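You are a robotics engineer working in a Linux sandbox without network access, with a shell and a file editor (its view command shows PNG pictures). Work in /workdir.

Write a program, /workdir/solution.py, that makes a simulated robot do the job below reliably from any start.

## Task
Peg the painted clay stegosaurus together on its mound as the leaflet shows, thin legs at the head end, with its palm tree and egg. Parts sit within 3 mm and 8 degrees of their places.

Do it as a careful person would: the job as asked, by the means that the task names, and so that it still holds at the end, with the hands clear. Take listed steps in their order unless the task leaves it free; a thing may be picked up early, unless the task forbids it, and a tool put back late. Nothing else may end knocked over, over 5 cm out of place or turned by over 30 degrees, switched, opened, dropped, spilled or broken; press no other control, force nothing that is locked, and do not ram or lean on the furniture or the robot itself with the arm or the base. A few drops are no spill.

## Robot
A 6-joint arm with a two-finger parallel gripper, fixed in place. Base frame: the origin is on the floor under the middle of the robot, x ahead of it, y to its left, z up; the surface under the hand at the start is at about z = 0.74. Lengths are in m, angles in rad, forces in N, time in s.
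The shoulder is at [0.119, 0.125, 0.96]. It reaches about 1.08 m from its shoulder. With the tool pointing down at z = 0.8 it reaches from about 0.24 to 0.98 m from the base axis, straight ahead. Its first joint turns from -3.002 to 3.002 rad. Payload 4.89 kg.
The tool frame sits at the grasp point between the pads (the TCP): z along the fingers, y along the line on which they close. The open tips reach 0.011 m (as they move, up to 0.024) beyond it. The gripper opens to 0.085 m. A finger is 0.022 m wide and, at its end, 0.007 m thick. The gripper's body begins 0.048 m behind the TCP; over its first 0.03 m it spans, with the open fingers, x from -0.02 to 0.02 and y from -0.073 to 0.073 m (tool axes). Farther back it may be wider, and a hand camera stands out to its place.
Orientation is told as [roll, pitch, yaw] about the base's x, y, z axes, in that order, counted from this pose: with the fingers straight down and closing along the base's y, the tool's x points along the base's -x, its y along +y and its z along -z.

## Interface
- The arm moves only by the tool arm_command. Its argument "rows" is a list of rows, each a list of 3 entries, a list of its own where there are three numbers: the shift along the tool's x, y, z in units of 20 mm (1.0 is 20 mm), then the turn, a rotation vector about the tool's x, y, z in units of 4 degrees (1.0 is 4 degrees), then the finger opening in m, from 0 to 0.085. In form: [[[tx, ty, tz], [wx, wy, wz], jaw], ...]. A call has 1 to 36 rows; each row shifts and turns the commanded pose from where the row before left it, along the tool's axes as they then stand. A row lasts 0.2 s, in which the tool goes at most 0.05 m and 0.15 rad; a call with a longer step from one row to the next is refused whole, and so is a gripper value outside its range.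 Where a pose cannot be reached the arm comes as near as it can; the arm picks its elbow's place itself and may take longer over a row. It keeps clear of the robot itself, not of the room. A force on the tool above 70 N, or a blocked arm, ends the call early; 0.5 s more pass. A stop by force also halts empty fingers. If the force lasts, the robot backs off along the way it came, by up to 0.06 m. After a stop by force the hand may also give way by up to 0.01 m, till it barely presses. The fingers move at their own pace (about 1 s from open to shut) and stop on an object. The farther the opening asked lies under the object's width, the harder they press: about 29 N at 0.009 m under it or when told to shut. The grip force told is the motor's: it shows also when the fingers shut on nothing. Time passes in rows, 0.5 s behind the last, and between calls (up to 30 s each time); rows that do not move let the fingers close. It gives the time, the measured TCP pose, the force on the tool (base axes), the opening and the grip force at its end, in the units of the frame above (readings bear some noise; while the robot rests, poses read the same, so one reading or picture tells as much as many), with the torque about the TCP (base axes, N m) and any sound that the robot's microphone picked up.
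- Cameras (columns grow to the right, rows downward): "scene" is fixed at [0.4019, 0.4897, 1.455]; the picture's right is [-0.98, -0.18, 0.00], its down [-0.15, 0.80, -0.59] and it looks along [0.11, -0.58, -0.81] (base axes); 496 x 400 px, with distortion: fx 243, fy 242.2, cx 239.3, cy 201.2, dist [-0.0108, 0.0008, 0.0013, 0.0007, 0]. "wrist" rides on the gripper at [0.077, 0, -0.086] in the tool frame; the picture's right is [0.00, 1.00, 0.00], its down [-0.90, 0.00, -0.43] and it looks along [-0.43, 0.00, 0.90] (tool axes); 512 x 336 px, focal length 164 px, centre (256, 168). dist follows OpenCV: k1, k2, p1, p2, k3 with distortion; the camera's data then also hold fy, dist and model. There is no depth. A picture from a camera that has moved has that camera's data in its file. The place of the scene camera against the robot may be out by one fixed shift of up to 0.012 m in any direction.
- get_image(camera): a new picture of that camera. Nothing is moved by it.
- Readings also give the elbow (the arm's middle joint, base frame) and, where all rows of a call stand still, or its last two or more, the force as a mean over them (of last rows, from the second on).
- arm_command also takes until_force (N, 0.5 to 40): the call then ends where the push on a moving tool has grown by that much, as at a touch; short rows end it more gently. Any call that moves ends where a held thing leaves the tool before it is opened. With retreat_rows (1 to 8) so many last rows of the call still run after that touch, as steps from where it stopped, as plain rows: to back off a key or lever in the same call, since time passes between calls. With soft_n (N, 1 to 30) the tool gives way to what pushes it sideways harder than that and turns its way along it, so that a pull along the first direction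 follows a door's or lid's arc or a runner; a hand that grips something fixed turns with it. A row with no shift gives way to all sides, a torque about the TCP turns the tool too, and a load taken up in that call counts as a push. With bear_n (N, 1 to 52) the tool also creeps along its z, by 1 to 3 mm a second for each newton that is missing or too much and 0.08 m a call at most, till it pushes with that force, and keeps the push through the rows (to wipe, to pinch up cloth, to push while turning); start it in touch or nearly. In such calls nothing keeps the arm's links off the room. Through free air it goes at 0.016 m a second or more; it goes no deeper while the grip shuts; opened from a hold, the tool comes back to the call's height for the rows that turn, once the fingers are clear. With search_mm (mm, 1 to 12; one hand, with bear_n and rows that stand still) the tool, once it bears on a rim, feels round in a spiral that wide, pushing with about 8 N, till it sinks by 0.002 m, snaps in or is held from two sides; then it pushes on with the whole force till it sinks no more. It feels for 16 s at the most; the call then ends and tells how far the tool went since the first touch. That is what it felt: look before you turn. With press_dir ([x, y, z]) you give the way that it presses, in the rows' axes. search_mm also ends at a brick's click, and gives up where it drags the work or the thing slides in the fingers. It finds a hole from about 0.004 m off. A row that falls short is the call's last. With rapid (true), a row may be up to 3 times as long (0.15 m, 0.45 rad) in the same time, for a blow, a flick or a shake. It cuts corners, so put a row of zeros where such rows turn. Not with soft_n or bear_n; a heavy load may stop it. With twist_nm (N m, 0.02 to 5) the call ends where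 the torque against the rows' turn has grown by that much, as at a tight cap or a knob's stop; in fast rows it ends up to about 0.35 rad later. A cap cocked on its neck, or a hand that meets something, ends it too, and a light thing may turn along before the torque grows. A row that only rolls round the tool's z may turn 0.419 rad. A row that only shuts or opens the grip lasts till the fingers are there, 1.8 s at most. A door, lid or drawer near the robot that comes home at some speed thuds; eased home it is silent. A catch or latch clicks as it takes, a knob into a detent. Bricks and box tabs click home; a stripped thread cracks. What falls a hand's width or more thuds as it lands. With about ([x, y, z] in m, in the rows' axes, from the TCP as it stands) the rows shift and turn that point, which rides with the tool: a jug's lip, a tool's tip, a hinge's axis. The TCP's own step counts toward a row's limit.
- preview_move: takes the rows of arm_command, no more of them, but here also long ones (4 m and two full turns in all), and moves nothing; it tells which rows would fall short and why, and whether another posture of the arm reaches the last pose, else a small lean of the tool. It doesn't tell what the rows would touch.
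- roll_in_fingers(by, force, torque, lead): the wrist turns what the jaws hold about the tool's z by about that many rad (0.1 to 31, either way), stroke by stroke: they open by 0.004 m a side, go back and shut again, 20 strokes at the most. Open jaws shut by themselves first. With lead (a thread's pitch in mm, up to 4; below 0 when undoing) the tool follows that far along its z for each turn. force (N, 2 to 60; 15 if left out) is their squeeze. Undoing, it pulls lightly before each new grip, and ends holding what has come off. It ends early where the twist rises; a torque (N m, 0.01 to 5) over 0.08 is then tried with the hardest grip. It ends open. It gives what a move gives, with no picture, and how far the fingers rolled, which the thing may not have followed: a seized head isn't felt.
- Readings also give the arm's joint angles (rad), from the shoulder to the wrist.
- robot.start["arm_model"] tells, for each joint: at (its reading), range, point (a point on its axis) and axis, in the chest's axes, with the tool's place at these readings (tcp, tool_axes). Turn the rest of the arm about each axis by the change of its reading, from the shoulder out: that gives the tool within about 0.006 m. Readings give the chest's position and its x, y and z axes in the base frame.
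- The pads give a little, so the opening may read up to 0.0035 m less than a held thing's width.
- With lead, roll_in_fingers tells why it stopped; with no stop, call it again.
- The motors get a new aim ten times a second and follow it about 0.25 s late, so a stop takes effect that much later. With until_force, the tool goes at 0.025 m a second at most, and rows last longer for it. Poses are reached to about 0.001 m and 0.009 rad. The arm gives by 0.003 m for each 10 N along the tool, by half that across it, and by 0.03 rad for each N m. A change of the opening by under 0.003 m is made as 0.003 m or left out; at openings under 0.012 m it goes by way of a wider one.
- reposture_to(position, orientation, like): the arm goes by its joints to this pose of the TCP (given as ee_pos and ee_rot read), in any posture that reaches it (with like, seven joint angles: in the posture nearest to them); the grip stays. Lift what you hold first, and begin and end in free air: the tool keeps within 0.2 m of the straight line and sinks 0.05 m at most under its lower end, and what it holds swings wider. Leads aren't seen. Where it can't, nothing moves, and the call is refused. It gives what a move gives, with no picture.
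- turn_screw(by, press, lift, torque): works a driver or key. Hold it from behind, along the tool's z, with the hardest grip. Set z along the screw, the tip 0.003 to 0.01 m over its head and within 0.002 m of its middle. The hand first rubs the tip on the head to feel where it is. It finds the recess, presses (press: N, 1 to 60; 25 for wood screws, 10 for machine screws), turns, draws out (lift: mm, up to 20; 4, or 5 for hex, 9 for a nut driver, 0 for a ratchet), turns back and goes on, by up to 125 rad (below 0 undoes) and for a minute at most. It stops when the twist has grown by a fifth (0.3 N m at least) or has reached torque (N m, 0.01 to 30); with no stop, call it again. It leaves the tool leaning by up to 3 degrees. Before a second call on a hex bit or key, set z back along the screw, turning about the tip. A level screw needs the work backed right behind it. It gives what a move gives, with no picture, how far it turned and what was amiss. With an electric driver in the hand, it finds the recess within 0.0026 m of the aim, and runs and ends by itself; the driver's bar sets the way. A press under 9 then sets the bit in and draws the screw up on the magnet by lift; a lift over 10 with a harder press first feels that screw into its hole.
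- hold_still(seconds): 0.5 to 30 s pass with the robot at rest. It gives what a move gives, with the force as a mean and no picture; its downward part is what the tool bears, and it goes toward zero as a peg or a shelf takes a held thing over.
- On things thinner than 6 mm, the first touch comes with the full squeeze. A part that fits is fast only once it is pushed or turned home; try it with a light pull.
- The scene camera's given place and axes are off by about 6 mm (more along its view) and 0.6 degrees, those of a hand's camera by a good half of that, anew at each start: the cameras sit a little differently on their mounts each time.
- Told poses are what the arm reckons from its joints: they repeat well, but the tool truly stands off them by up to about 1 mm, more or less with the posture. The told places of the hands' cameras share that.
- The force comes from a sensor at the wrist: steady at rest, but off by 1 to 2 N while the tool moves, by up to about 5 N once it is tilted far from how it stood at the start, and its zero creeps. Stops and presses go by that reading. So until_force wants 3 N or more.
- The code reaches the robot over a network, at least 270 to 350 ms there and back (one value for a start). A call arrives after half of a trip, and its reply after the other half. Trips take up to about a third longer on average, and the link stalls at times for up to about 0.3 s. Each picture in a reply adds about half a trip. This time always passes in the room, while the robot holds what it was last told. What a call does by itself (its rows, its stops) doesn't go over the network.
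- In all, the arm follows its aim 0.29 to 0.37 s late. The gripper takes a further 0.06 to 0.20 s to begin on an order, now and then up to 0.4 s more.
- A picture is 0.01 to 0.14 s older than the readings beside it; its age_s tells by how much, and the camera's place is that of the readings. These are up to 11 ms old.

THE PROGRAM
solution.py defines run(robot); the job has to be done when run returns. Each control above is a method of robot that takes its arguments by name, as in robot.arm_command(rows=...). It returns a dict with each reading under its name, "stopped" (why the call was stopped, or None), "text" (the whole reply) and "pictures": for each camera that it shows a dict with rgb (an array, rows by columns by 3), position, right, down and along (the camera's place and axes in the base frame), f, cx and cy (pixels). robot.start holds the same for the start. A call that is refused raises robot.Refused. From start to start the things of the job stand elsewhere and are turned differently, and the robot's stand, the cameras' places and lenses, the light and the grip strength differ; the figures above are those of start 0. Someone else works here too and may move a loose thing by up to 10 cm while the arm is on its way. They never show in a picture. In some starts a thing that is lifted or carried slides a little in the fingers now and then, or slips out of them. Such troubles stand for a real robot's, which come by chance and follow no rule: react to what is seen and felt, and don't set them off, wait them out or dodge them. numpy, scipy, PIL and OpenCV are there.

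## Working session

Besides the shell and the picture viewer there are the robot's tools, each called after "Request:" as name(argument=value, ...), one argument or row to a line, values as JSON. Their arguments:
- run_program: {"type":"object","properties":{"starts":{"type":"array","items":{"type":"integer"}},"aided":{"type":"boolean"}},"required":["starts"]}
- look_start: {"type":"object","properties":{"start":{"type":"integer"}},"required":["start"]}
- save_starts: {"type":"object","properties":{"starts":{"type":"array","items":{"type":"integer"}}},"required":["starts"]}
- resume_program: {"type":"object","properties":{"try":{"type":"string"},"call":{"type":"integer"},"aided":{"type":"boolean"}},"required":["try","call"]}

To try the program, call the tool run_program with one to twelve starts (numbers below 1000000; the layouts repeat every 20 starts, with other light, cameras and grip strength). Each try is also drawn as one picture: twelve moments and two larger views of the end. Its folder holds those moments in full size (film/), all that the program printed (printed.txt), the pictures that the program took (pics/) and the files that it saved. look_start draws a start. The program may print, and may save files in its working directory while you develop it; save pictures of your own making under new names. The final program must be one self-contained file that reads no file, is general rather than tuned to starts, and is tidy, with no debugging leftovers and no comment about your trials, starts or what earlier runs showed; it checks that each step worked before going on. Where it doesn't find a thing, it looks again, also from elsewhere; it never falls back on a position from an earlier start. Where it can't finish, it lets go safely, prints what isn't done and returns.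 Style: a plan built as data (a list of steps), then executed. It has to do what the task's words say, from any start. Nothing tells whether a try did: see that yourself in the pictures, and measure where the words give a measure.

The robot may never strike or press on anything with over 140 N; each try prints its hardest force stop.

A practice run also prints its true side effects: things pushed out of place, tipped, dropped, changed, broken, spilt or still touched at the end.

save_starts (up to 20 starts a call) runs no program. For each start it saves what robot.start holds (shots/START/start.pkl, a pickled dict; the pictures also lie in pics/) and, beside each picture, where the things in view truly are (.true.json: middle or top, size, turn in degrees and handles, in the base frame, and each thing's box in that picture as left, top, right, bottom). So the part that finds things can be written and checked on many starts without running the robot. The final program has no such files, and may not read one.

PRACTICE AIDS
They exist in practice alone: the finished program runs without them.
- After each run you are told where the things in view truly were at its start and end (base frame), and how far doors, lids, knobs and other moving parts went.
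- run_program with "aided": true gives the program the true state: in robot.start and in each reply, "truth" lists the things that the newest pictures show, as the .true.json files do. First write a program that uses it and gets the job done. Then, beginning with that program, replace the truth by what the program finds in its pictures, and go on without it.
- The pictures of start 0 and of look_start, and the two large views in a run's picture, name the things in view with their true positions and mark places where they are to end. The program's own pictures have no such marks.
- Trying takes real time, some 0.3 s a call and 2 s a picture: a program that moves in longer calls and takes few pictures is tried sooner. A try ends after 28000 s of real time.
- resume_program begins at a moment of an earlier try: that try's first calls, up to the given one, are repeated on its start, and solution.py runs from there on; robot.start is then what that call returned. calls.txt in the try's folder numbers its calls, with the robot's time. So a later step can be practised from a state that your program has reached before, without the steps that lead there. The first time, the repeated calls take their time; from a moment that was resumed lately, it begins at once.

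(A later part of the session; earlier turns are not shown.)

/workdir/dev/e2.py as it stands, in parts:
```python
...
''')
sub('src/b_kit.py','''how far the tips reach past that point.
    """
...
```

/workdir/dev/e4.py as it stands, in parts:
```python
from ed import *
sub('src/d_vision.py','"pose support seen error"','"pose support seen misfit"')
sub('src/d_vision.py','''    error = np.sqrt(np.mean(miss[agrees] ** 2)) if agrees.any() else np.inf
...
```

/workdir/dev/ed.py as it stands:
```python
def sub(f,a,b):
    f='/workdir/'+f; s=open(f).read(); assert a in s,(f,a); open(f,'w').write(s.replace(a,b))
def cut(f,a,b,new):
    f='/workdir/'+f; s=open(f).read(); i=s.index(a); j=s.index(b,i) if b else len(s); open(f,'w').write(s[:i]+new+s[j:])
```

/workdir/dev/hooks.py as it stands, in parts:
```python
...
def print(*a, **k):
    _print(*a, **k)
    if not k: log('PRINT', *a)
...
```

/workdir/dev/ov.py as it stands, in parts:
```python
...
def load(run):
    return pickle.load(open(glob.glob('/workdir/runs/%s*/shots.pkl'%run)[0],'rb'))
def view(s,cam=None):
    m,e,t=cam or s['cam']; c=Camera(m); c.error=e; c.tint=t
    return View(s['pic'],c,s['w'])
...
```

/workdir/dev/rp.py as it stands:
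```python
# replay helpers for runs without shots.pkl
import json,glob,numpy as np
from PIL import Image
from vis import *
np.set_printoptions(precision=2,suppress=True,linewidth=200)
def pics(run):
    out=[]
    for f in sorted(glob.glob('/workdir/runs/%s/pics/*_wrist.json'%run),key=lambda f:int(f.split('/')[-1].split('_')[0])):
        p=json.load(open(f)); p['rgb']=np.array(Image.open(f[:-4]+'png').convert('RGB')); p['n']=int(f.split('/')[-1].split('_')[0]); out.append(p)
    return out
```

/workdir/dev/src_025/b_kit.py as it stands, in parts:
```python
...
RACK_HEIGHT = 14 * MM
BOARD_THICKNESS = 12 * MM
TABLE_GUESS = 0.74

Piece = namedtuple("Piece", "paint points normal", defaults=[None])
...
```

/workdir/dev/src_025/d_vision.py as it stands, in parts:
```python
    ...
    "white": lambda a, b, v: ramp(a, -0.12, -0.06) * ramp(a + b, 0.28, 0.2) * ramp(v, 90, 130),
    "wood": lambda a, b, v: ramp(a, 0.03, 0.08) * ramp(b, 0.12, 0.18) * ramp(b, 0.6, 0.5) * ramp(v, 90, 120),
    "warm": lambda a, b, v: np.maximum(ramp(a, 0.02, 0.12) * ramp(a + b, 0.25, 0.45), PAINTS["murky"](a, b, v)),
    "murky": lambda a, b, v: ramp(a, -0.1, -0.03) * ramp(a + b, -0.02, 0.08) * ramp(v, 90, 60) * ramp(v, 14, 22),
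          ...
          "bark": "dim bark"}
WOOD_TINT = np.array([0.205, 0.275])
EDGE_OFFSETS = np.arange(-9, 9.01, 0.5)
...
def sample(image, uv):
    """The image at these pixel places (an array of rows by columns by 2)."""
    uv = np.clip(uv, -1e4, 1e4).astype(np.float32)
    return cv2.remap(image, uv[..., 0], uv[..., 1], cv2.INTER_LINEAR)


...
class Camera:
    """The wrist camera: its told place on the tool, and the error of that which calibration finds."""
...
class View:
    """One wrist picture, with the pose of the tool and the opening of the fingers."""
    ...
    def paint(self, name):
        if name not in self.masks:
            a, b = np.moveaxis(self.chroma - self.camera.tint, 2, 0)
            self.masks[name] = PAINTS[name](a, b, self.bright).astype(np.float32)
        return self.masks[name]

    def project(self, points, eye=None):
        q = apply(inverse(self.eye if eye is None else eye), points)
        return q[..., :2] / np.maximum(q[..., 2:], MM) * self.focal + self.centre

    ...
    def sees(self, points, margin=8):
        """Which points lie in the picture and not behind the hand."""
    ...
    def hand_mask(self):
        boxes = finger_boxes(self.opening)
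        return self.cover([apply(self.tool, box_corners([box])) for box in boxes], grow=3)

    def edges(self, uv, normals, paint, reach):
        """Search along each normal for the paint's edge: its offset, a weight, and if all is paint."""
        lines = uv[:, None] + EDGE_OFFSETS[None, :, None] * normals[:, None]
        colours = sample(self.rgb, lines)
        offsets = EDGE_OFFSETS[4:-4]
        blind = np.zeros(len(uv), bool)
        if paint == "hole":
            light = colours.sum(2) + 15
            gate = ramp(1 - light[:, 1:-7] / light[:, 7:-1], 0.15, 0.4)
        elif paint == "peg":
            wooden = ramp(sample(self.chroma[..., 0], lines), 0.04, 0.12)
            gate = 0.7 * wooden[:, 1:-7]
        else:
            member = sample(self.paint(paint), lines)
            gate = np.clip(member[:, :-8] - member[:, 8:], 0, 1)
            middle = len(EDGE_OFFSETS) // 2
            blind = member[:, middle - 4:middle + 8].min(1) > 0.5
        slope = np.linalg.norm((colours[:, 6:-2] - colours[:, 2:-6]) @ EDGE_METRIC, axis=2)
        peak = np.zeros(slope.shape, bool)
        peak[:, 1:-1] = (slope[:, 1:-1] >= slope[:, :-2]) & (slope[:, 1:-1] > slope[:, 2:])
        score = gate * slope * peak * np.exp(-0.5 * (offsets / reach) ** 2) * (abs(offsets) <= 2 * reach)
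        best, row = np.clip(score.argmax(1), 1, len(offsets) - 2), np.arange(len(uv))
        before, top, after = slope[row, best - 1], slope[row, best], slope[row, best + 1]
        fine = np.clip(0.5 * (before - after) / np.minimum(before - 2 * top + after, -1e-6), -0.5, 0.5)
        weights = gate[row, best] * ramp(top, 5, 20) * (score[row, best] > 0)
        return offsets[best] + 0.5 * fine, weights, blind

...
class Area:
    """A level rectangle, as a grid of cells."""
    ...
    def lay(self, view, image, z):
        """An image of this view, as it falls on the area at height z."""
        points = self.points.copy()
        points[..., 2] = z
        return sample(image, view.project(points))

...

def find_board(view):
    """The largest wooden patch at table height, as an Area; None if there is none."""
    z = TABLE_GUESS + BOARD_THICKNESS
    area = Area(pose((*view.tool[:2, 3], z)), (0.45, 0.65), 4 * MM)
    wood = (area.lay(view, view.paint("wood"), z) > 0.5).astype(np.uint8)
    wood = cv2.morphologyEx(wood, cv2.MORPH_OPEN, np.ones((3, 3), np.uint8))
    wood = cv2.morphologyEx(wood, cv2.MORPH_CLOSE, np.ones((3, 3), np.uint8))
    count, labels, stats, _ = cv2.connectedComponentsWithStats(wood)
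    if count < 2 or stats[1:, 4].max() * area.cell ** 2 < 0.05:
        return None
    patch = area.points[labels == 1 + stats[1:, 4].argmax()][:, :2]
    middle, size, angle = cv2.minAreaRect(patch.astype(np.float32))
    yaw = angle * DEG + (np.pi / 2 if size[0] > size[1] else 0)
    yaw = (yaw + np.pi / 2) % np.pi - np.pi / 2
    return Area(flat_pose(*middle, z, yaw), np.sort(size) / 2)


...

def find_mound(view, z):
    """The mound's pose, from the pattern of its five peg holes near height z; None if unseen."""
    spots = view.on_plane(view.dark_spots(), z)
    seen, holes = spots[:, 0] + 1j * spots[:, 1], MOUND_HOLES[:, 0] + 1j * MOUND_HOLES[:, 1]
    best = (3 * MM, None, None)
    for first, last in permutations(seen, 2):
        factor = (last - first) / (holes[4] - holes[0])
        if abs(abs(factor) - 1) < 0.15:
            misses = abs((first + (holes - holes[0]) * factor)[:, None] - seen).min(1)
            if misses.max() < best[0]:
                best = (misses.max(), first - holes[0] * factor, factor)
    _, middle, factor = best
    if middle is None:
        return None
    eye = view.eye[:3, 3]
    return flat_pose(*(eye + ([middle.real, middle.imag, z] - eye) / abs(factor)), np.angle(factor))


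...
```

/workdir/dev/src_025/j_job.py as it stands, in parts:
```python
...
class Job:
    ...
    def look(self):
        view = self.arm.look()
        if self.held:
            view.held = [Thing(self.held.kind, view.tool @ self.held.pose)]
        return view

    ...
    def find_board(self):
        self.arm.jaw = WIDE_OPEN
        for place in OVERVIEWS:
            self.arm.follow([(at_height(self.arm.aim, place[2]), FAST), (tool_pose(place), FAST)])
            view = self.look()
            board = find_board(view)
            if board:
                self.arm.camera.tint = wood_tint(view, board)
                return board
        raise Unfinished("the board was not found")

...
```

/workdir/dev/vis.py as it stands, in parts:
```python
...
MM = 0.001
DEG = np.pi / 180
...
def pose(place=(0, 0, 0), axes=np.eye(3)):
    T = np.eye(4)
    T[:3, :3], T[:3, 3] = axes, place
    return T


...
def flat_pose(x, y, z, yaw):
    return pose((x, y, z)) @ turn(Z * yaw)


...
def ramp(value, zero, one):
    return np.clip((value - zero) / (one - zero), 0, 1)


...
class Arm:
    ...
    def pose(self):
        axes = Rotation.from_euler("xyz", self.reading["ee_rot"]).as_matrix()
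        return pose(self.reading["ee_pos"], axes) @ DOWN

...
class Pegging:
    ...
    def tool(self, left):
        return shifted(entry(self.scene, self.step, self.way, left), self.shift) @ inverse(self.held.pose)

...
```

```bash
cd /workdir && python - <<'E'
import sys; sys.path.insert(0,'dev')
from ed import *
f='src/d_vision.py'
sub(f,"WOOD_TINT = np.array([0.205, 0.275])","HAND_TINT, WOOD_TINT = np.array([0.037, 0.043]), np.array([0.205, 0.275])")
sub(f,"wooden = ramp(sample(self.chroma[..., 0], lines), 0.04, 0.12)","wooden = ramp(sample(self.chroma[..., 0], lines) - self.camera.tint[0], 0.04, 0.12)")
cut(f,"def find_board(view):","def find_mound(",'''def hand_tint(view):
    """The camera's colour cast, roughly, from the grey fingers."""
    return np.median(view.chroma[view.hand_mask() > 0], axis=0) - HAND_TINT


def find_board(view):
    """The largest wooden patch at table height, as an Area; None if that is too small for the whole board."""
    z = TABLE_GUESS + BOARD_THICKNESS
    area = Area(pose((*view.tool[:2, 3], z)), (0.45, 0.65), 4 * MM)
    wood = (area.lay(view, view.paint("wood"), z) > 0.5).astype(np.uint8)
    wood = cv2.morphologyEx(wood, cv2.MORPH_OPEN, np.ones((3, 3), np.uint8))
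    wood = cv2.morphologyEx(wood, cv2.MORPH_CLOSE, np.ones((3, 3), np.uint8))
    count, labels, stats, _ = cv2.connectedComponentsWithStats(wood)
    if count < 2:
        return None
    patch = area.points[labels == 1 + stats[1:, 4].argmax()][:, :2]
    middle, size, angle = cv2.minAreaRect(patch.astype(np.float32))
    yaw = angle * DEG + (np.pi / 2 if size[0] > size[1] else 0)
    yaw = (yaw + np.pi / 2) % np.pi - np.pi / 2
    return Area(flat_pose(*middle, z, yaw), np.sort(size) / 2) if np.prod(size) > LEAST_BOARD_AREA else None


def wood_tint(view, board):
    """The camera's colour cast, more exactly, from the board's wood."""
    z = board.frame[2, 3]
    wood = (board.lay(view, view.paint("wood"), z) > 0.9) & (board.lay(view, view.rgb.max(2), z) < 240)
    if wood.sum() < 500:
        return view.camera.tint
    return np.median(board.lay(view, view.chroma, z)[wood], axis=0) - WOOD_TINT


''')
sub('src/b_kit.py',"BOARD_THICKNESS = 12 * MM\n","BOARD_THICKNESS = 12 * MM\nLEAST_BOARD_AREA = 0.18\n")
sub('src/j_job.py',"""            view = self.look()
            board = find_board(view)
""","""            view = self.look()
            self.arm.camera.tint = hand_tint(view)
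            board = find_board(view)
""")
E
bash dev/lib.sh; cd dev; cat > t35.py <<'E'
import pickle,sys,os
from rp import *
mount,out=pickle.load(open('surveys.pkl','rb'))
pts=np.array([[x,y,.752] for x in np.arange(.545,.832,.004) for y in np.arange(-.25,.49,.004)])
def cast(p,a,b,g):
    p=dict(p); p['rgb']=np.clip(p['rgb']*g*np.exp([a,0,-b])/np.exp([a,0,-b]).mean(),0,255).astype(np.uint8); return p
for a,b,g in [(0,0,1),(-.1,-.1,1),(.1,.1,1),(.1,-.1,1),(-.1,.1,1),(0,0,1.15),(0,0,.75),(.08,.08,1.1)]:
    bad=[];E=[];H=[]
    for run,P in out.items():
        cam=Camera(mount); v=View(cast(P[0],a,b,g),cam,.085); u=View(cast(P[3],a,b,min(g,1)),cam,.085)
        ok=u.sees(pts); uv=u.project(pts[ok]); ch=sample(u.chroma,uv[None])[0]; br=sample(u.bright,uv[None])[0]
        true=np.median(ch[br<245],0)-WOOD_TINT
        cam.tint=hand_tint(v); H.append(cam.tint-true); B=find_board(v)
        if B is None: bad.append((run,None)); continue
        E.append(wood_tint(v,B)-true)
        if np.abs(B.frame[:2,3]-(.688,.12)).max()>.012 or np.abs(B.half_size-(.15,.38)).max()>.014: bad.append((run,B.frame[:2,3],B.half_size))
    print((a,b,g),'hand',np.mean(H,0).round(3),np.abs(H).max(0).round(3),'wood',np.mean(E,0).round(3),np.abs(E).max(0).round(3),len(bad),bad[:4])
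E
OMP_NUM_THREADS=1 python t35.py
```

```text
(0, 0, 1) hand [-0.01 -0.01] [0.02 0.02] wood [-0.   -0.01] [0.01 0.02] 0 []
(-0.1, -0.1, 1) hand [ 0.01 -0.  ] [0.02 0.01] wood [-0.01 -0.01] [0.03 0.02] 0 []
(0.1, 0.1, 1) hand [-0.01 -0.02] [0.02 0.04] wood [-0.   -0.01] [0.01 0.02] 2 [('025_start111', array([0.69, 0.1 ]), array([0.15, 0.36])), ('025_start100', array([0.69, 0.11]), array([0.15, 0.36]))]
(0.1, -0.1, 1) hand [-0.01  0.  ] [0.03 0.02] wood [-0.   -0.01] [0.01 0.02] 0 []
(-0.1, 0.1, 1) hand [ 0.   -0.01] [0.01 0.03] wood [-0.   -0.01] [0.01 0.02] 0 []
(0, 0, 1.15) hand [-0.01 -0.01] [0.02 0.02] wood [0. 0.] [0.01 0.01] 6 [('025_start111', None), ('025_start103', array([0.68, 0.1 ]), array([0.15, 0.36])), ('025_start100', array([0.69, 0.1 ]), array([0.15, 0.35])), ('022_start11', array([0.69, 0.1 ]), array([0.15, 0.37]))]
(0, 0, 0.75) hand [-0. -0.] [0.01 0.01] wood [-0.01 -0.01] [0.03 0.02] 0 []
(0.08, 0.08, 1.1) hand [-0.01 -0.01] [0.03 0.03] wood [-0.  0.] [0.01 0.01] 7 [('025_start111', None), ('025_start103', array([0.68, 0.1 ]), array([0.15, 0.35])), ('025_start100', array([0.69, 0.1 ]), array([0.15, 0.35])), ('023_start51', array([0.69, 0.09]), array([0.15, 0.36]))]
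```

```bash
cd /workdir && python - <<'E'
import sys; sys.path.insert(0,'dev')
from ed import *
f='src/d_vision.py'
sub(f,'''    "wood": lambda a, b, v: ramp(a, 0.03, 0.08) * ramp(b, 0.12, 0.18) * ramp(b, 0.6, 0.5) * ramp(v, 90, 120),
''','''    "wood": lambda a, b, v: (ramp(a + 0.2 * ramp(v, 246, 256), 0.03, 0.08) * ramp(b + 0.05 * ramp(v, 246, 256), 0.12, 0.18)
                             * ramp(b, 0.6, 0.5) * ramp(v, 90, 120)),
''')
E
bash dev/lib.sh; cd dev; OMP_NUM_THREADS=1 python t35.py
```

```text
(0, 0, 1) hand [-0.01 -0.01] [0.02 0.02] wood [-0.   -0.01] [0.01 0.02] 0 []
(-0.1, -0.1, 1) hand [ 0.01 -0.  ] [0.02 0.01] wood [-0.01 -0.01] [0.03 0.02] 0 []
(0.1, 0.1, 1) hand [-0.01 -0.02] [0.02 0.04] wood [-0.   -0.01] [0.01 0.02] 0 []
(0.1, -0.1, 1) hand [-0.01  0.  ] [0.03 0.02] wood [-0.   -0.01] [0.01 0.02] 0 []
(-0.1, 0.1, 1) hand [ 0.   -0.01] [0.01 0.03] wood [-0.   -0.01] [0.01 0.02] 0 []
(0, 0, 1.15) hand [-0.01 -0.01] [0.02 0.02] wood [0. 0.] [0.01 0.01] 0 []
(0, 0, 0.75) hand [-0. -0.] [0.01 0.01] wood [-0.01 -0.01] [0.03 0.02] 0 []
(0.08, 0.08, 1.1) hand [-0.01 -0.01] [0.03 0.03] wood [-0.  0.] [0.01 0.01] 0 []
```

```bash
cd /workdir && python - <<'E'
import sys; sys.path.insert(0,'dev')
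from ed import *
f='src/d_vision.py'
cut(f,'    "wood": lambda','    "warm"','''    "wood": lambda a, b, v: (np.maximum(ramp(a, 0.03, 0.08), ramp(v, 246, 252)) * ramp(v, 90, 120)
                             * ramp(b, 0.1, 0.17) * ramp(b, 0.6, 0.5)),
''')
E
bash dev/lib.sh; cd dev; OMP_NUM_THREADS=1 python t35.py; cd ..; bash dev/build.sh dev
```

```text
(0, 0, 1) hand [-0.01 -0.01] [0.02 0.02] wood [-0.   -0.01] [0.01 0.02] 0 []
(-0.1, -0.1, 1) hand [ 0.01 -0.  ] [0.02 0.01] wood [-0.01 -0.01] [0.03 0.02] 0 []
(0.1, 0.1, 1) hand [-0.01 -0.02] [0.02 0.04] wood [-0.   -0.01] [0.01 0.02] 0 []
(0.1, -0.1, 1) hand [-0.01  0.  ] [0.03 0.02] wood [-0.   -0.01] [0.01 0.02] 0 []
(-0.1, 0.1, 1) hand [ 0.   -0.01] [0.01 0.03] wood [-0.   -0.01] [0.01 0.02] 0 []
(0, 0, 1.15) hand [-0.01 -0.01] [0.02 0.02] wood [0. 0.] [0.01 0.01] 0 []
(0, 0, 0.75) hand [-0. -0.] [0.01 0.01] wood [-0.01 -0.01] [0.03 0.02] 0 []
(0.08, 0.08, 1.1) hand [-0.01 -0.01] [0.03 0.03] wood [-0.  0.] [0.01 0.01] 0 []
2200 solution.py
```

Request:
run_program(
  starts=[106,102,110,339,282,229,345,267,298,257],
  aided=true,
)

```text
start 106: the program ran to its end; ended at 643 s after 313 calls; force stops 0; side effects: none; picture: runs/034_start106/film.png
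truly, at the start (base frame, m): thin green leg middle [0.578, 0.225, 0.782], turned -90.0 degrees; thin green leg middle [0.578, 0.125, 0.782], turned -90.0 degrees; thick green leg middle [0.578, 0.075, 0.782], turned -90.0 degrees; thick green leg middle [0.578, 0.175, 0.782], turned -90.0 degrees; green dinosaur body middle [0.773, 0.365, 0.78], turned -90.0 degrees; green dinosaur head middle [0.588, 0.378, 0.765], turned -90.0 degrees; green dinosaur tail middle [0.678, 0.363, 0.764], turned -90.0 degrees; yellow back plate middle [0.583, -0.065, 0.771], turned -90.0 degrees; orange back plate middle [0.583, -0.185, 0.774], turned -90.0 degrees; red back plate middle [0.643, -0.065, 0.778], turned -90.0 degrees; orange back plate middle [0.583, -0.125, 0.774], turned -90.0 degrees; yellow back plate middle [0.643, -0.125, 0.771], turned -90.0 degrees; cream tail spike middle [0.643, -0.185, 0.774], turned -90.0 degrees; cream tail spike middle [0.578, -0.005, 0.774], turned -90.0 degrees; brown palm trunk middle [0.728, -0.065, 0.814], turned -90.0 degrees; green palm crown middle [0.793, -0.13, 0.765], turned -90.0 degrees
truly, at the end (base frame, m): thin green leg middle [0.722, 0.15, 0.788], turned -90.0 degrees; thick green leg middle [0.722, 0.09, 0.788], turned -90.0 degrees; green dinosaur body middle [0.737, 0.12, 0.834], turned -90.0 degrees; green dinosaur head middle [0.737, 0.215, 0.821], turned -90.0 degrees; green dinosaur tail middle [0.737, 0.009, 0.819], turned -90.0 degrees; yellow back plate middle [0.737, 0.172, 0.86], turned -90.0 degrees; orange back plate middle [0.737, 0.093, 0.869], turned -89.0 degrees; red back plate middle [0.737, 0.12, 0.875], turned -90.0 degrees; orange back plate middle [0.737, 0.147, 0.869], turned -90.0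 degrees; yellow back plate middle [0.738, 0.067, 0.86], turned -90.0 degrees; cream tail spike middle [0.738, -0.03, 0.831], turned -90.0 degrees; cream tail spike middle [0.738, -0.002, 0.832], turned -90.0 degrees; brown palm trunk middle [0.781, 0.038, 0.82], turned -90.0 degrees; green palm crown middle [0.782, 0.038, 0.885], turned -91.0 degrees; blue clay egg middle [0.702, 0.195, 0.778], turned -90.0 degrees; brown clay mound middle [0.738, 0.12, 0.762], turned -90.0 degrees
The stegosaurus is complete.

start 102: the program ran to its end; ended at 733 s after 342 calls; force stops 0; side effects: none; picture: runs/034_start102/film.png
truly, at the start (base frame, m): thin green leg middle [0.578, 0.225, 0.782], turned -90.0 degrees; thin green leg middle [0.578, 0.125, 0.782], turned -90.0 degrees; thick green leg middle [0.578, 0.075, 0.782], turned -90.0 degrees; thick green leg middle [0.578, 0.175, 0.782], turned -90.0 degrees; green dinosaur body middle [0.773, 0.365, 0.78], turned -90.0 degrees; green dinosaur head middle [0.588, 0.378, 0.765], turned -90.0 degrees; green dinosaur tail middle [0.678, 0.363, 0.764], turned -90.0 degrees; yellow back plate middle [0.583, -0.065, 0.771], turned -90.0 degrees; orange back plate middle [0.583, -0.185, 0.774], turned -90.0 degrees; red back plate middle [0.643, -0.065, 0.778], turned -90.0 degrees; orange back plate middle [0.583, -0.125, 0.774], turned -90.0 degrees; yellow back plate middle [0.643, -0.125, 0.771], turned -90.0 degrees; cream tail spike middle [0.643, -0.185, 0.774], turned -90.0 degrees; cream tail spike middle [0.578, -0.005, 0.774], turned -90.0 degrees; brown palm trunk middle [0.728, -0.065, 0.814], turned -90.0 degrees; green palm crown middle [0.793, -0.13, 0.765], turned -90.0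 degrees
truly, at the end (base frame, m): thin green leg middle [0.722, 0.15, 0.788], turned -90.0 degrees; thick green leg middle [0.722, 0.09, 0.788], turned -89.0 degrees; green dinosaur body middle [0.737, 0.12, 0.834], turned -90.0 degrees; green dinosaur head middle [0.738, 0.216, 0.821], turned -90.0 degrees; green dinosaur tail middle [0.737, 0.009, 0.819], turned -90.0 degrees; yellow back plate middle [0.737, 0.172, 0.86], turned -91.0 degrees; orange back plate middle [0.737, 0.093, 0.869], turned -89.0 degrees; red back plate middle [0.737, 0.12, 0.875], turned -90.0 degrees; orange back plate middle [0.737, 0.147, 0.869], turned -90.0 degrees; yellow back plate middle [0.737, 0.068, 0.86], turned -90.0 degrees; cream tail spike middle [0.737, -0.031, 0.831], turned -90.0 degrees; cream tail spike middle [0.737, -0.003, 0.832], turned -89.0 degrees; brown palm trunk middle [0.781, 0.038, 0.82], turned -89.0 degrees; green palm crown middle [0.78, 0.038, 0.885], turned -90.0 degrees; blue clay egg middle [0.702, 0.195, 0.778], turned -90.0 degrees; brown clay mound middle [0.738, 0.12, 0.762], turned -90.0 degrees
body: the body slipped out
The stegosaurus is complete.

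start 110: the program ran to its end; ended at 631 s after 316 calls; force stops 0; side effects: none; picture: runs/034_start110/film.png
truly, at the start (base frame, m): thin green leg middle [0.578, 0.225, 0.782], turned -90.0 degrees; thin green leg middle [0.578, 0.125, 0.782], turned -90.0 degrees; thick green leg middle [0.578, 0.075, 0.782], turned -90.0 degrees; thick green leg middle [0.578, 0.175, 0.782], turned -90.0 degrees; green dinosaur body middle [0.773, 0.365, 0.78], turned -90.0 degrees; green dinosaur head middle [0.588, 0.378, 0.765], turned -90.0 degrees; green dinosaur tail middle [0.678, 0.363, 0.764], turned -90.0 degrees; yellow back plate middle [0.583, -0.065, 0.771], turned -90.0 degrees; orange back plate middle [0.583, -0.185, 0.774], turned -90.0 degrees; red back plate middle [0.643, -0.065, 0.778], turned -90.0 degrees; orange back plate middle [0.583, -0.125, 0.774], turned -90.0 degrees; yellow back plate middle [0.643, -0.125, 0.771], turned -90.0 degrees; cream tail spike middle [0.643, -0.185, 0.774], turned -90.0 degrees; cream tail spike middle [0.578, -0.005, 0.774], turned -90.0 degrees; brown palm trunk middle [0.728, -0.065, 0.814], turned -90.0 degrees; green palm crown middle [0.793, -0.13, 0.765], turned -90.0 degrees
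truly, at the end (base frame, m): thin green leg middle [0.722, 0.15, 0.788], turned -90.0 degrees; thick green leg middle [0.722, 0.09, 0.788], turned -89.0 degrees; green dinosaur body middle [0.738, 0.121, 0.834], turned -90.0 degrees; green dinosaur head middle [0.738, 0.217, 0.821], turned -90.0 degrees; green dinosaur tail middle [0.737, 0.01, 0.819], turned -90.0 degrees; yellow back plate middle [0.737, 0.173, 0.86], turned -89.0 degrees; orange back plate middle [0.738, 0.094, 0.869], turned -88.0 degrees; red back plate middle [0.738, 0.121, 0.875], turned -88.0 degrees; orange back plate middle [0.738, 0.148, 0.869], turned -90.0 degrees; yellow back plate middle [0.738, 0.069, 0.86], turned -89.0 degrees; cream tail spike middle [0.737, -0.03, 0.831], turned -90.0 degrees; cream tail spike middle [0.737, -0.001, 0.832], turned -89.0 degrees; brown palm trunk middle [0.781, 0.038, 0.82], turned -90.0 degrees; green palm crown middle [0.78, 0.038, 0.885], turned -90.0 degrees; blue clay egg middle [0.702, 0.195, 0.778], turned -90.0 degrees; brown clay mound middle [0.738, 0.12, 0.762], turned -90.0 degrees
The stegosaurus is complete.

start 339: the program ran to its end; ended at 724 s after 350 calls; force stops 0; side effects: none; picture: runs/034_start339/film.png
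truly, at the start (base frame, m): thin green leg middle [0.578, 0.225, 0.782], turned -90.0 degrees; thin green leg middle [0.578, 0.125, 0.782], turned -90.0 degrees; thick green leg middle [0.578, 0.075, 0.782], turned -90.0 degrees; thick green leg middle [0.578, 0.175, 0.782], turned -90.0 degrees; green dinosaur body middle [0.773, 0.365, 0.78], turned -90.0 degrees; green dinosaur head middle [0.588, 0.378, 0.765], turned -90.0 degrees; green dinosaur tail middle [0.678, 0.363, 0.764], turned -90.0 degrees; yellow back plate middle [0.583, -0.065, 0.771], turned -90.0 degrees; orange back plate middle [0.583, -0.185, 0.774], turned -90.0 degrees; red back plate middle [0.643, -0.065, 0.778], turned -90.0 degrees; orange back plate middle [0.583, -0.125, 0.774], turned -90.0 degrees; yellow back plate middle [0.643, -0.125, 0.771], turned -90.0 degrees; cream tail spike middle [0.578, -0.005, 0.774], turned -90.0 degrees; brown palm trunk middle [0.728, -0.065, 0.814], turned -90.0 degrees; green palm crown middle [0.793, -0.13, 0.765], turned -90.0 degrees; blue clay egg middle [0.728, -0.185, 0.772], turned -90.0 degrees
truly, at the end (base frame, m): thin green leg middle [0.722, 0.15, 0.788], turned -90.0 degrees; thick green leg middle [0.722, 0.09, 0.788], turned -90.0 degrees; green dinosaur body middle [0.737, 0.12, 0.834], turned -90.0 degrees; green dinosaur head middle [0.737, 0.215, 0.821], turned -90.0 degrees; green dinosaur tail middle [0.738, 0.008, 0.819], turned -89.0 degrees; yellow back plate middle [0.737, 0.172, 0.86], turned -90.0 degrees; orange back plate middle [0.737, 0.093, 0.869], turned -89.0 degrees; red back plate middle [0.737, 0.12, 0.875], turned -88.0 degrees; orange back plate middle [0.737, 0.147, 0.869], turned -90.0 degrees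; yellow back plate middle [0.737, 0.068, 0.86], turned -90.0 degrees; cream tail spike middle [0.738, -0.031, 0.831], turned -90.0 degrees; cream tail spike middle [0.738, -0.003, 0.832], turned -90.0 degrees; brown palm trunk middle [0.781, 0.038, 0.82], turned -90.0 degrees; green palm crown middle [0.781, 0.037, 0.885], turned -90.0 degrees; blue clay egg middle [0.702, 0.195, 0.778], turned -90.0 degrees; brown clay mound middle [0.738, 0.12, 0.762], turned -90.0 degrees
tail: the tail was not where it had been seen
The stegosaurus is complete.

start 282: the program ran to its end; ended at 708 s after 324 calls; force stops 0; side effects: none; picture: runs/034_start282/film.png
truly, at the start (base frame, m): thin green leg middle [0.578, 0.225, 0.782], turned -90.0 degrees; thin green leg middle [0.578, 0.125, 0.782], turned -90.0 degrees; thick green leg middle [0.578, 0.075, 0.782], turned -90.0 degrees; thick green leg middle [0.578, 0.175, 0.782], turned -90.0 degrees; green dinosaur body middle [0.773, 0.365, 0.78], turned -90.0 degrees; green dinosaur head middle [0.588, 0.378, 0.765], turned -90.0 degrees; green dinosaur tail middle [0.678, 0.363, 0.764], turned -90.0 degrees; yellow back plate middle [0.583, -0.065, 0.771], turned -90.0 degrees; orange back plate middle [0.583, -0.185, 0.774], turned -90.0 degrees; red back plate middle [0.643, -0.065, 0.778], turned -90.0 degrees; orange back plate middle [0.583, -0.125, 0.774], turned -90.0 degrees; yellow back plate middle [0.643, -0.125, 0.771], turned -90.0 degrees; cream tail spike middle [0.643, -0.185, 0.774], turned -90.0 degrees; brown palm trunk middle [0.728, -0.065, 0.814], turned -90.0 degrees; green palm crown middle [0.793, -0.13, 0.765], turned -90.0 degrees; blue clay egg middle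 [0.728, -0.185, 0.772], turned -90.0 degrees
truly, at the end (base frame, m): thin green leg middle [0.722, 0.151, 0.788], turned -90.0 degrees; thick green leg middle [0.723, 0.091, 0.788], turned -89.0 degrees; green dinosaur body middle [0.739, 0.121, 0.834], turned -90.0 degrees; green dinosaur head middle [0.738, 0.217, 0.821], turned -90.0 degrees; green dinosaur tail middle [0.738, 0.011, 0.819], turned -91.0 degrees; yellow back plate middle [0.738, 0.174, 0.86], turned -90.0 degrees; orange back plate middle [0.739, 0.095, 0.869], turned -89.0 degrees; red back plate middle [0.739, 0.122, 0.875], turned -90.0 degrees; orange back plate middle [0.739, 0.149, 0.869], turned -88.0 degrees; yellow back plate middle [0.739, 0.07, 0.86], turned -89.0 degrees; cream tail spike middle [0.738, -0.028, 0.831], turned -90.0 degrees; cream tail spike middle [0.738, 0.0, 0.832], turned -89.0 degrees; brown palm trunk middle [0.781, 0.039, 0.82], turned -83.0 degrees; green palm crown middle [0.781, 0.038, 0.885], turned -90.0 degrees; blue clay egg middle [0.702, 0.195, 0.778], turned -90.0 degrees; brown clay mound middle [0.738, 0.12, 0.762], turned -90.0 degrees
tail: the tail was not where it had been seen
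The stegosaurus is complete.

start 229: the program ran to its end; ended at 625 s after 292 calls; force stops 0; side effects: none; picture: runs/034_start229/film.png
truly, at the start (base frame, m): thin green leg middle [0.578, 0.225, 0.782], turned -90.0 degrees; thin green leg middle [0.578, 0.125, 0.782], turned -90.0 degrees; thick green leg middle [0.578, 0.075, 0.782], turned -90.0 degrees; thick green leg middle [0.578, 0.175, 0.782], turned -90.0 degrees; green dinosaur body middle [0.773, 0.365, 0.78], turned -90.0 degrees; green dinosaur head middle [0.588, 0.378, 0.765], turned -90.0 degrees; green dinosaur tail middle [0.678, 0.363, 0.764], turned -90.0 degrees; yellow back plate middle [0.583, -0.065, 0.771], turned -90.0 degrees; orange back plate middle [0.583, -0.185, 0.774], turned -90.0 degrees; red back plate middle [0.643, -0.065, 0.778], turned -90.0 degrees; orange back plate middle [0.583, -0.125, 0.774], turned -90.0 degrees; yellow back plate middle [0.643, -0.125, 0.771], turned -90.0 degrees; brown palm trunk middle [0.728, -0.065, 0.814], turned -90.0 degrees; green palm crown middle [0.793, -0.13, 0.765], turned -90.0 degrees; blue clay egg middle [0.728, -0.185, 0.772], turned -90.0 degrees; figure parts board middle [0.688, 0.12, 0.753], turned -90.0 degrees
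truly, at the end (base frame, m): thin green leg middle [0.722, 0.151, 0.788], turned -90.0 degrees; thick green leg middle [0.722, 0.091, 0.788], turned -90.0 degrees; green dinosaur body middle [0.737, 0.121, 0.834], turned -90.0 degrees; green dinosaur head middle [0.737, 0.217, 0.821], turned -90.0 degrees; green dinosaur tail middle [0.737, 0.011, 0.819], turned -90.0 degrees; yellow back plate middle [0.737, 0.174, 0.86], turned -92.0 degrees; orange back plate middle [0.737, 0.095, 0.869], turned -90.0 degrees; red back plate middle [0.737, 0.122, 0.875], turned -90.0 degrees; orange back plate middle [0.737, 0.148, 0.869], turned -91.0 degrees; yellow back plate middle [0.737, 0.07, 0.86], turned -91.0 degrees; cream tail spike middle [0.737, -0.028, 0.831], turned -89.0 degrees; cream tail spike middle [0.737, -0.001, 0.832], turned -90.0 degrees; brown palm trunk middle [0.781, 0.038, 0.82], turned -90.0 degrees; green palm crown middle [0.781, 0.038, 0.885], turned -91.0 degrees; blue clay egg middle [0.702, 0.195, 0.778], turned -90.0 degrees; brown clay mound middle [0.738, 0.12, 0.762], turned -90.0 degrees
The stegosaurus is complete.

start 345: the program ran to its end; ended at 684 s after 329 calls; force stops 0; side effects: none; picture: runs/034_start345/film.png
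truly, at the start (base frame, m): thin green leg middle [0.578, 0.225, 0.782], turned -90.0 degrees; thin green leg middle [0.578, 0.125, 0.782], turned -90.0 degrees; thick green leg middle [0.578, 0.075, 0.782], turned -90.0 degrees; thick green leg middle [0.578, 0.175, 0.782], turned -90.0 degrees; green dinosaur body middle [0.773, 0.365, 0.78], turned -90.0 degrees; green dinosaur head middle [0.588, 0.378, 0.765], turned -90.0 degrees; green dinosaur tail middle [0.678, 0.363, 0.764], turned -90.0 degrees; yellow back plate middle [0.583, -0.065, 0.771], turned -90.0 degrees; orange back plate middle [0.583, -0.185, 0.774], turned -90.0 degrees; red back plate middle [0.643, -0.065, 0.778], turned -90.0 degrees; orange back plate middle [0.583, -0.125, 0.774], turned -90.0 degrees; yellow back plate middle [0.643, -0.125, 0.771], turned -90.0 degrees; cream tail spike middle [0.643, -0.185, 0.774], turned -90.0 degrees; cream tail spike middle [0.578, -0.005, 0.774], turned -90.0 degrees; brown palm trunk middle [0.728, -0.065, 0.814], turned -90.0 degrees; green palm crown middle [0.793, -0.13, 0.765], turned -90.0 degrees
truly, at the end (base frame, m): thin green leg middle [0.723, 0.151, 0.788], turned -90.0 degrees; thick green leg middle [0.723, 0.091, 0.788], turned -90.0 degrees; green dinosaur body middle [0.738, 0.12, 0.834], turned -90.0 degrees; green dinosaur head middle [0.738, 0.216, 0.821], turned -90.0 degrees; green dinosaur tail middle [0.738, 0.01, 0.819], turned -90.0 degrees; yellow back plate middle [0.738, 0.172, 0.86], turned -89.0 degrees; orange back plate middle [0.739, 0.093, 0.869], turned -88.0 degrees; red back plate middle [0.738, 0.12, 0.875], turned -86.0 degrees; orange back plate middle [0.738, 0.147, 0.869], turned -90.0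 degrees; yellow back plate middle [0.739, 0.068, 0.86], turned -89.0 degrees; cream tail spike middle [0.738, -0.03, 0.831], turned -89.0 degrees; cream tail spike middle [0.738, -0.002, 0.832], turned -89.0 degrees; brown palm trunk middle [0.781, 0.038, 0.82], turned -90.0 degrees; green palm crown middle [0.781, 0.038, 0.885], turned -90.0 degrees; blue clay egg middle [0.702, 0.195, 0.778], turned -90.0 degrees; brown clay mound middle [0.738, 0.12, 0.762], turned -90.0 degrees
head: the head was not where it had been seen
The stegosaurus is complete.

start 267: the program ran to its end; ended at 619 s after 308 calls; force stops 0; side effects: none; picture: runs/034_start267/film.png
truly, at the start (base frame, m): thin green leg middle [0.578, 0.225, 0.782], turned -90.0 degrees; thin green leg middle [0.578, 0.125, 0.782], turned -90.0 degrees; thick green leg middle [0.578, 0.075, 0.782], turned -90.0 degrees; thick green leg middle [0.578, 0.175, 0.782], turned -90.0 degrees; green dinosaur body middle [0.773, 0.365, 0.78], turned -90.0 degrees; green dinosaur head middle [0.588, 0.378, 0.765], turned -90.0 degrees; green dinosaur tail middle [0.678, 0.363, 0.764], turned -90.0 degrees; yellow back plate middle [0.583, -0.065, 0.771], turned -90.0 degrees; orange back plate middle [0.583, -0.185, 0.774], turned -90.0 degrees; red back plate middle [0.643, -0.065, 0.778], turned -90.0 degrees; orange back plate middle [0.583, -0.125, 0.774], turned -90.0 degrees; yellow back plate middle [0.643, -0.125, 0.771], turned -90.0 degrees; brown palm trunk middle [0.728, -0.065, 0.814], turned -90.0 degrees; green palm crown middle [0.793, -0.13, 0.765], turned -90.0 degrees; blue clay egg middle [0.728, -0.185, 0.772], turned -90.0 degrees
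truly, at the end (base frame, m): thin green leg middle [0.723, 0.151, 0.788], turned -90.0 degrees; thick green leg middle [0.723, 0.091, 0.788], turned -90.0 degrees; green dinosaur body middle [0.739, 0.12, 0.834], turned -90.0 degrees; green dinosaur head middle [0.738, 0.216, 0.821], turned -90.0 degrees; green dinosaur tail middle [0.738, 0.009, 0.819], turned -91.0 degrees; yellow back plate middle [0.738, 0.173, 0.86], turned -90.0 degrees; orange back plate middle [0.739, 0.093, 0.869], turned -90.0 degrees; red back plate middle [0.739, 0.121, 0.875], turned -87.0 degrees; orange back plate middle [0.739, 0.148, 0.869], turned -90.0 degrees; yellow back plate middle [0.739, 0.069, 0.86], turned -87.0 degrees; cream tail spike middle [0.738, -0.031, 0.831], turned -90.0 degrees; cream tail spike middle [0.738, -0.003, 0.832], turned -90.0 degrees; brown palm trunk middle [0.781, 0.039, 0.82], turned -90.0 degrees; green palm crown middle [0.78, 0.039, 0.885], turned -90.0 degrees; blue clay egg middle [0.702, 0.196, 0.778], turned -90.0 degrees; brown clay mound middle [0.738, 0.12, 0.762], turned -90.0 degrees
The stegosaurus is complete.

start 298: the program ran to its end; ended at 646 s after 311 calls; force stops 0; side effects: none; picture: runs/034_start298/film.png
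truly, at the start (base frame, m): thin green leg middle [0.578, 0.225, 0.782], turned -90.0 degrees; thin green leg middle [0.578, 0.125, 0.782], turned -90.0 degrees; thick green leg middle [0.578, 0.075, 0.782], turned -90.0 degrees; thick green leg middle [0.578, 0.175, 0.782], turned -90.0 degrees; green dinosaur body middle [0.773, 0.365, 0.78], turned -90.0 degrees; green dinosaur head middle [0.588, 0.378, 0.765], turned -90.0 degrees; green dinosaur tail middle [0.678, 0.363, 0.764], turned -90.0 degrees; yellow back plate middle [0.583, -0.065, 0.771], turned -90.0 degrees; orange back plate middle [0.583, -0.185, 0.774], turned -90.0 degrees; red back plate middle [0.643, -0.065, 0.778], turned -90.0 degrees; orange back plate middle [0.583, -0.125, 0.774], turned -90.0 degrees; yellow back plate middle [0.643, -0.125, 0.771], turned -90.0 degrees; cream tail spike middle [0.643, -0.185, 0.774], turned -90.0 degrees; cream tail spike middle [0.578, -0.005, 0.774], turned -90.0 degrees; brown palm trunk middle [0.728, -0.065, 0.814], turned -90.0 degrees; green palm crown middle [0.793, -0.13, 0.765], turned -90.0 degrees
truly, at the end (base frame, m): thin green leg middle [0.723, 0.15, 0.788], turned -90.0 degrees; thick green leg middle [0.723, 0.09, 0.788], turned -90.0 degrees; green dinosaur body middle [0.739, 0.12, 0.834], turned -89.0 degrees; green dinosaur head middle [0.737, 0.216, 0.821], turned -89.0 degrees; green dinosaur tail middle [0.739, 0.009, 0.819], turned -91.0 degrees; yellow back plate middle [0.738, 0.172, 0.86], turned -87.0 degrees; orange back plate middle [0.739, 0.093, 0.869], turned -88.0 degrees; red back plate middle [0.739, 0.12, 0.875], turned -88.0 degrees; orange back plate middle [0.738, 0.147, 0.869], turned -88.0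 degrees; yellow back plate middle [0.74, 0.068, 0.86], turned -88.0 degrees; cream tail spike middle [0.738, -0.031, 0.831], turned -90.0 degrees; cream tail spike middle [0.739, -0.003, 0.832], turned -88.0 degrees; brown palm trunk middle [0.781, 0.038, 0.82], turned -90.0 degrees; green palm crown middle [0.782, 0.038, 0.885], turned -90.0 degrees; blue clay egg middle [0.702, 0.195, 0.778], turned -92.0 degrees; brown clay mound middle [0.738, 0.12, 0.762], turned -90.0 degrees
The stegosaurus is complete.

start 257: the program ran to its end; ended at 639 s after 302 calls; force stops 0; side effects: none; picture: runs/034_start257/film.png
truly, at the start (base frame, m): thin green leg middle [0.578, 0.225, 0.782], turned -90.0 degrees; thin green leg middle [0.578, 0.125, 0.782], turned -90.0 degrees; thick green leg middle [0.578, 0.075, 0.782], turned -90.0 degrees; thick green leg middle [0.578, 0.175, 0.782], turned -90.0 degrees; green dinosaur body middle [0.773, 0.365, 0.78], turned -90.0 degrees; green dinosaur head middle [0.588, 0.378, 0.765], turned -90.0 degrees; green dinosaur tail middle [0.678, 0.363, 0.764], turned -90.0 degrees; yellow back plate middle [0.583, -0.065, 0.771], turned -90.0 degrees; orange back plate middle [0.583, -0.185, 0.774], turned -90.0 degrees; red back plate middle [0.643, -0.065, 0.778], turned -90.0 degrees; orange back plate middle [0.583, -0.125, 0.774], turned -90.0 degrees; yellow back plate middle [0.643, -0.125, 0.771], turned -90.0 degrees; cream tail spike middle [0.643, -0.185, 0.774], turned -90.0 degrees; cream tail spike middle [0.578, -0.005, 0.774], turned -90.0 degrees; brown palm trunk middle [0.728, -0.065, 0.814], turned -90.0 degrees; green palm crown middle [0.793, -0.13, 0.765], turned -90.0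 degrees
truly, at the end (base frame, m): thin green leg middle [0.723, 0.15, 0.788], turned -90.0 degrees; thick green leg middle [0.722, 0.09, 0.788], turned -90.0 degrees; green dinosaur body middle [0.738, 0.12, 0.834], turned -90.0 degrees; green dinosaur head middle [0.739, 0.216, 0.821], turned -90.0 degrees; green dinosaur tail middle [0.738, 0.01, 0.819], turned -90.0 degrees; yellow back plate middle [0.739, 0.172, 0.86], turned -89.0 degrees; orange back plate middle [0.738, 0.093, 0.869], turned -90.0 degrees; red back plate middle [0.738, 0.12, 0.875], turned -88.0 degrees; orange back plate middle [0.738, 0.147, 0.869], turned -88.0 degrees; yellow back plate middle [0.738, 0.068, 0.86], turned -91.0 degrees; cream tail spike middle [0.738, -0.03, 0.831], turned -90.0 degrees; cream tail spike middle [0.739, -0.002, 0.832], turned -90.0 degrees; brown palm trunk middle [0.781, 0.038, 0.82], turned -90.0 degrees; green palm crown middle [0.781, 0.037, 0.885], turned -90.0 degrees; blue clay egg middle [0.702, 0.195, 0.778], turned -90.0 degrees; brown clay mound middle [0.738, 0.12, 0.762], turned -90.0 degrees
The stegosaurus is complete.
```

```bash
cd /workdir/dev; python - <<'E'
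from rp import *
P=pics('025_start106')
for i,p in enumerate(P):
    if 28<=i<60 or i>len(P)-8: print(i,p['n'],np.round(p['position'],3),end=' | ')
E
echo; sed -n 100,175p ../runs/025_start106/calls.txt | awk '{printf "%s:%s:%s ", $1,$2,substr($4,1,3)}'; echo; grep -n "===== head" ../runs/034_start106/log.txt; awk '/===== head/,/===== tail/' ../runs/034_start106/log.txt | cut -c1-210
```

```text
28 102 [0.65 0.09 0.94] | 29 104 [0.77 0.44 0.93] | 30 107 [0.77 0.44 0.87] | 31 110 [0.74 0.2  0.95] | 32 119 [0.74 0.2  0.98] | 33 121 [0.59 0.3  0.9 ] | 34 124 [0.59 0.3  0.87] | 35 127 [0.74 0.16 0.92] | 36 133 [0.74 0.16 0.92] | 37 141 [0.74 0.14 0.96] | 38 143 [0.68 0.45 0.9 ] | 39 146 [0.64 0.44 0.96] | 40 148 [0.59 0.36 0.96] | 41 150 [0.64 0.29 0.96] | 42 153 [0.56 0.41 0.94] | 43 155 [0.51 0.34 0.94] | 44 157 [0.56 0.27 0.94] | 45 160 [0.6  0.42 0.9 ] | 46 162 [0.6  0.42 0.86] | 47 166 [0.74 0.07 0.92] | 48 177 [0.74 0.1  0.96] | 49 180 [0.58 0.01 0.91] | 50 182 [0.58 0.01 0.89] | 51 187 [0.74 0.25 1.  ] | 52 195 [0.74 0.24 1.  ] | 53 198 [ 0.58 -0.05  0.92] | 54 200 [ 0.58 -0.05  0.89] | 55 203 [0.74 0.22 1.01] | 56 213 [0.74 0.22 1.01] | 57 215 [0.65 0.01 0.92] | 58 217 [0.64 0.01 0.89] | 59 221 [0.74 0.2  1.01] | 94 354 [ 0.72 -0.13  0.9 ] | 95 356 [ 0.72 -0.13  0.86] | 96 359 [0.7  0.04 1.  ] | 97 366 [0.7  0.04 1.02] | 98 368 [ 0.62 -0.02  0.92] | 99 371 [0.61 0.12 0.93] | 100 373 [0.62 0.24 0.93] | 
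100:211.4:arm 101:216.4:arm 102:216.7:get 103:218.3:arm 104:220.5:arm 105:222.5:arm 106:224.7:arm 107:225.0:get 108:226.7:arm 109:228.4:arm 110:230.4:arm 111:232.1:arm 112:234.0:arm 113:235.9:arm 114:236.3:get 115:243.9:arm 116:244.3:get 117:247.8:arm 118:248.2:get 119:251.6:arm 120:251.9:get 121:255.4:arm 122:255.8:get 123:261.3:arm 124:261.7:get 125:265.0:arm 126:265.4:get 127:268.8:arm 128:269.2:get 129:284.4:arm 130:284.8:get 131:288.6:arm 132:289.0:get 133:290.7:arm 134:292.3:arm 135:299.2:arm 136:299.6:get 137:301.3:arm 138:302.6:arm 139:304.0:arm 140:306.4:arm 141:308.9:arm 142:310.6:arm 143:312.0:arm 144:313.4:arm 145:315.3:arm 146:315.6:get 147:319.3:arm 148:319.7:get 149:322.9:arm 150:323.2:get 151:324.8:arm 152:326.4:arm 153:332.3:arm 154:332.7:get 155:334.7:arm 156:336.2:arm 157:338.3:arm 158:340.3:arm 159:342.1:arm 160:343.9:arm 161:345.6:arm 162:346.0:get 163:351.1:arm 164:351.4:get 165:355.1:arm 166:355.4:get 167:357.2:arm 168:363.2:arm 169:363.6:get 170:365.6:arm 171:367.0:arm 172:368.4:arm 173:370.2:arm 174:371.7:arm 175:373.5:arm 
246:===== head cpu 20.4
===== head cpu 20.4
   way ('[27.   0.  26.6] rv[0. 0. 0.]', 'w 26', 'spin 0')
 212.7 close_on/travel [588.6 382.3 812.1] yaw 89 lean [ 0.2 -0.1] e [ 0.4  0.5 -1.7] F [ 0.2 -0.1  0. ] w 41.4  
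 212.7 look 32 TRUTH green dinosaur head [0.588, 0.378, 0.765] yaw -90.0 tilt 0
   fit ['remeasure', 'measure'] head  v [32] sup 0.89 n 108 err 0.31 d [-0.08  0.22 -0.09] [-0.  -0.   0.5] at [588.2 377.9 764.9] hd 90.2
   fit ['remeasure', 'measure'] head  v [5, 4, 3, 32] sup 0.95 n 379 err 0.31 d [-0.04  0.07 -0.2 ] [-0.   0.   0.3] at [588.2 377.7 764.8] hd 89.9
 216.9 go_down/feel [588.4 382.1 776. ] yaw 90 lean [ 0.2 -0.1] e [ 0.2  0.2 -2.2] F [-0.3  0.5  0. ] w 41.4  
 216.9 look 33 TRUTH green dinosaur head [0.588, 0.378, 0.765] yaw -90.0 tilt 0
   fit ['remeasure', 'measure'] head  v [33] sup 0.88 n 129 err 0.46 d [ 0.01  0.41 -0.11] [-0.   0.   0.4] at [588.2 378.2 764.7] hd 90.4
   fit ['remeasure', 'measure'] head  v [5, 4, 3, 32, 33] sup 0.93 n 510 err 0.33 d [ 0.01  0.16 -0.18] [-0.   0.   0.2] at [588.2 377.9 764.6] hd 90.1
 219.3 close_on/grip [588.5 382.1 776.2] yaw 90 lean [ 0.2 -0.1] e [ 0.3  0.2 -2. ] F [0.1 0.8 0.5] w 25.5  
 224.4 peg/travel [740.1 241.6 831.1] yaw 89 lean [ 0.4 -0.3] e [ 0.7  0.2 -2.7] F [-0.1  0.5  0.2] w 25.5  
 224.4 look 34 TRUTH green dinosaur head [0.74, 0.237, 0.82] yaw -91.0 tilt 0
   fit ['sight', 'measure_host'] body  v [34] sup 0.76 n 110 err 0.61 d [ 0.47  0.32 -0.04] [-0.1  0.  -0.5] at [738.5 120.1 834.3] hd 89.4
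   SIGHT head true-believed [ 0.5 -0.3  0.6] yaw -91.0 (88.5) tilt 0 (0.3) | as gripped  [ 0.1 -0.4  0.5]  | body true-believed [-0.5 -0.1 -0.3] yaw -91.0 (89.4) tilt 0 (0.1) 
 226.3 advance/feel [741.  241.3 831.1] yaw 90 lean [ 0.4 -0.3] e [ 0.9  0.5 -2.6] F [-0.2  0.3 -0.5] w 25.5  
   tip miss [-0.94 -0.49  2.52] steps [-1.  0.  2.] [-1. -1.  0.]
 227.7 advance/feel [739.1 239.7 834.2] yaw 90 lean [-0.1 -0.1] e [ 0.1  0.  -1.7] F [-0.2  0.2 -0.6] w 25.5  
   tip miss [ 0.83  0.06 -0.75] steps [ 1. -0. -1.] [0. 1. 0.]
 229.1 advance/feel [740.6 238.2 832.5] yaw 90 lean [0.6 0.2] e [ 0.5 -0.4 -2.3] F [-0.3 -0.3 -0.6] w 25.5  
   tip miss [-0.51  0.52  0.76] steps [-0.  0.  1.] [ 1.  0. -1.]
 230.8 advance/feel [740.8 231.9 833.6] yaw 89 lean [ 0.4 -0.4] e [ 0.8  0.  -2.3] F [ 0.1 -0.1 -0.7] w 25.5  
 232.8 advance/feel [740.5 223.1 833.7] yaw 89 lean [ 0.3 -0.5] e [ 0.6  0.6 -2.2] F [-0.2  0.2 -0.7] w 25.5  
 234.5 advance/feel [740.2 219.5 833.4] yaw 89 lean [ 0.4 -0.4] e [ 0.3  0.5 -2.5] F [ 0.1  0.3 -0.5] w 25.5  
 235.9 advance/feel [740.4 218.1 833.9] yaw 89 lean [ 0.3 -0.4] e [ 0.5  0.6 -2. ] F [ 0.   2.1 -0.6] w 25.5  
 237.3 let_go/grip [740.5 217.7 833.8] yaw 89 lean [ 0.3 -0.4] e [ 0.6  0.2 -2.1] F [-0.4  0.1  0.2] w 34.6  
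 239.2 peg/let_go [740.7 217.8 869.3] yaw 89 lean [ 0.3 -0.4] e [ 0.6  0.3 -1.7] F [-0.2 -0.1 -0.6] w 34.6  
 239.2 look 35 TRUTH green dinosaur head [0.74, 0.215, 0.821] yaw -91.0 tilt 2
   fit ['stand_off', 'measure_host'] body  v [35] sup 0.94 n 372 err 0.35 d [ 0.16 -0.88 -0.1 ] [-0.1  0.2 -0.4] at [738.2 118.9 834.2] hd 89.6
   fit ['stand_off', '<genexpr>'] head  v [35] sup 0.94 n 83 err 0.22 d [ 1.17 -0.41 -0.96] [-0.6  1.1 -0.7] at [740.  214.6 819.6] hd 88.9
   fit ['stand_off', '<genexpr>'] head  v [35] sup 0.94 n 83 err 0.22 d [ 1.17 -0.46 -0.94] [-0.6  1.1 -0.7] at [740.  214.6 819.6] hd 88.9
   OFF head 1 -0.5
===== tail cpu 21.1
```

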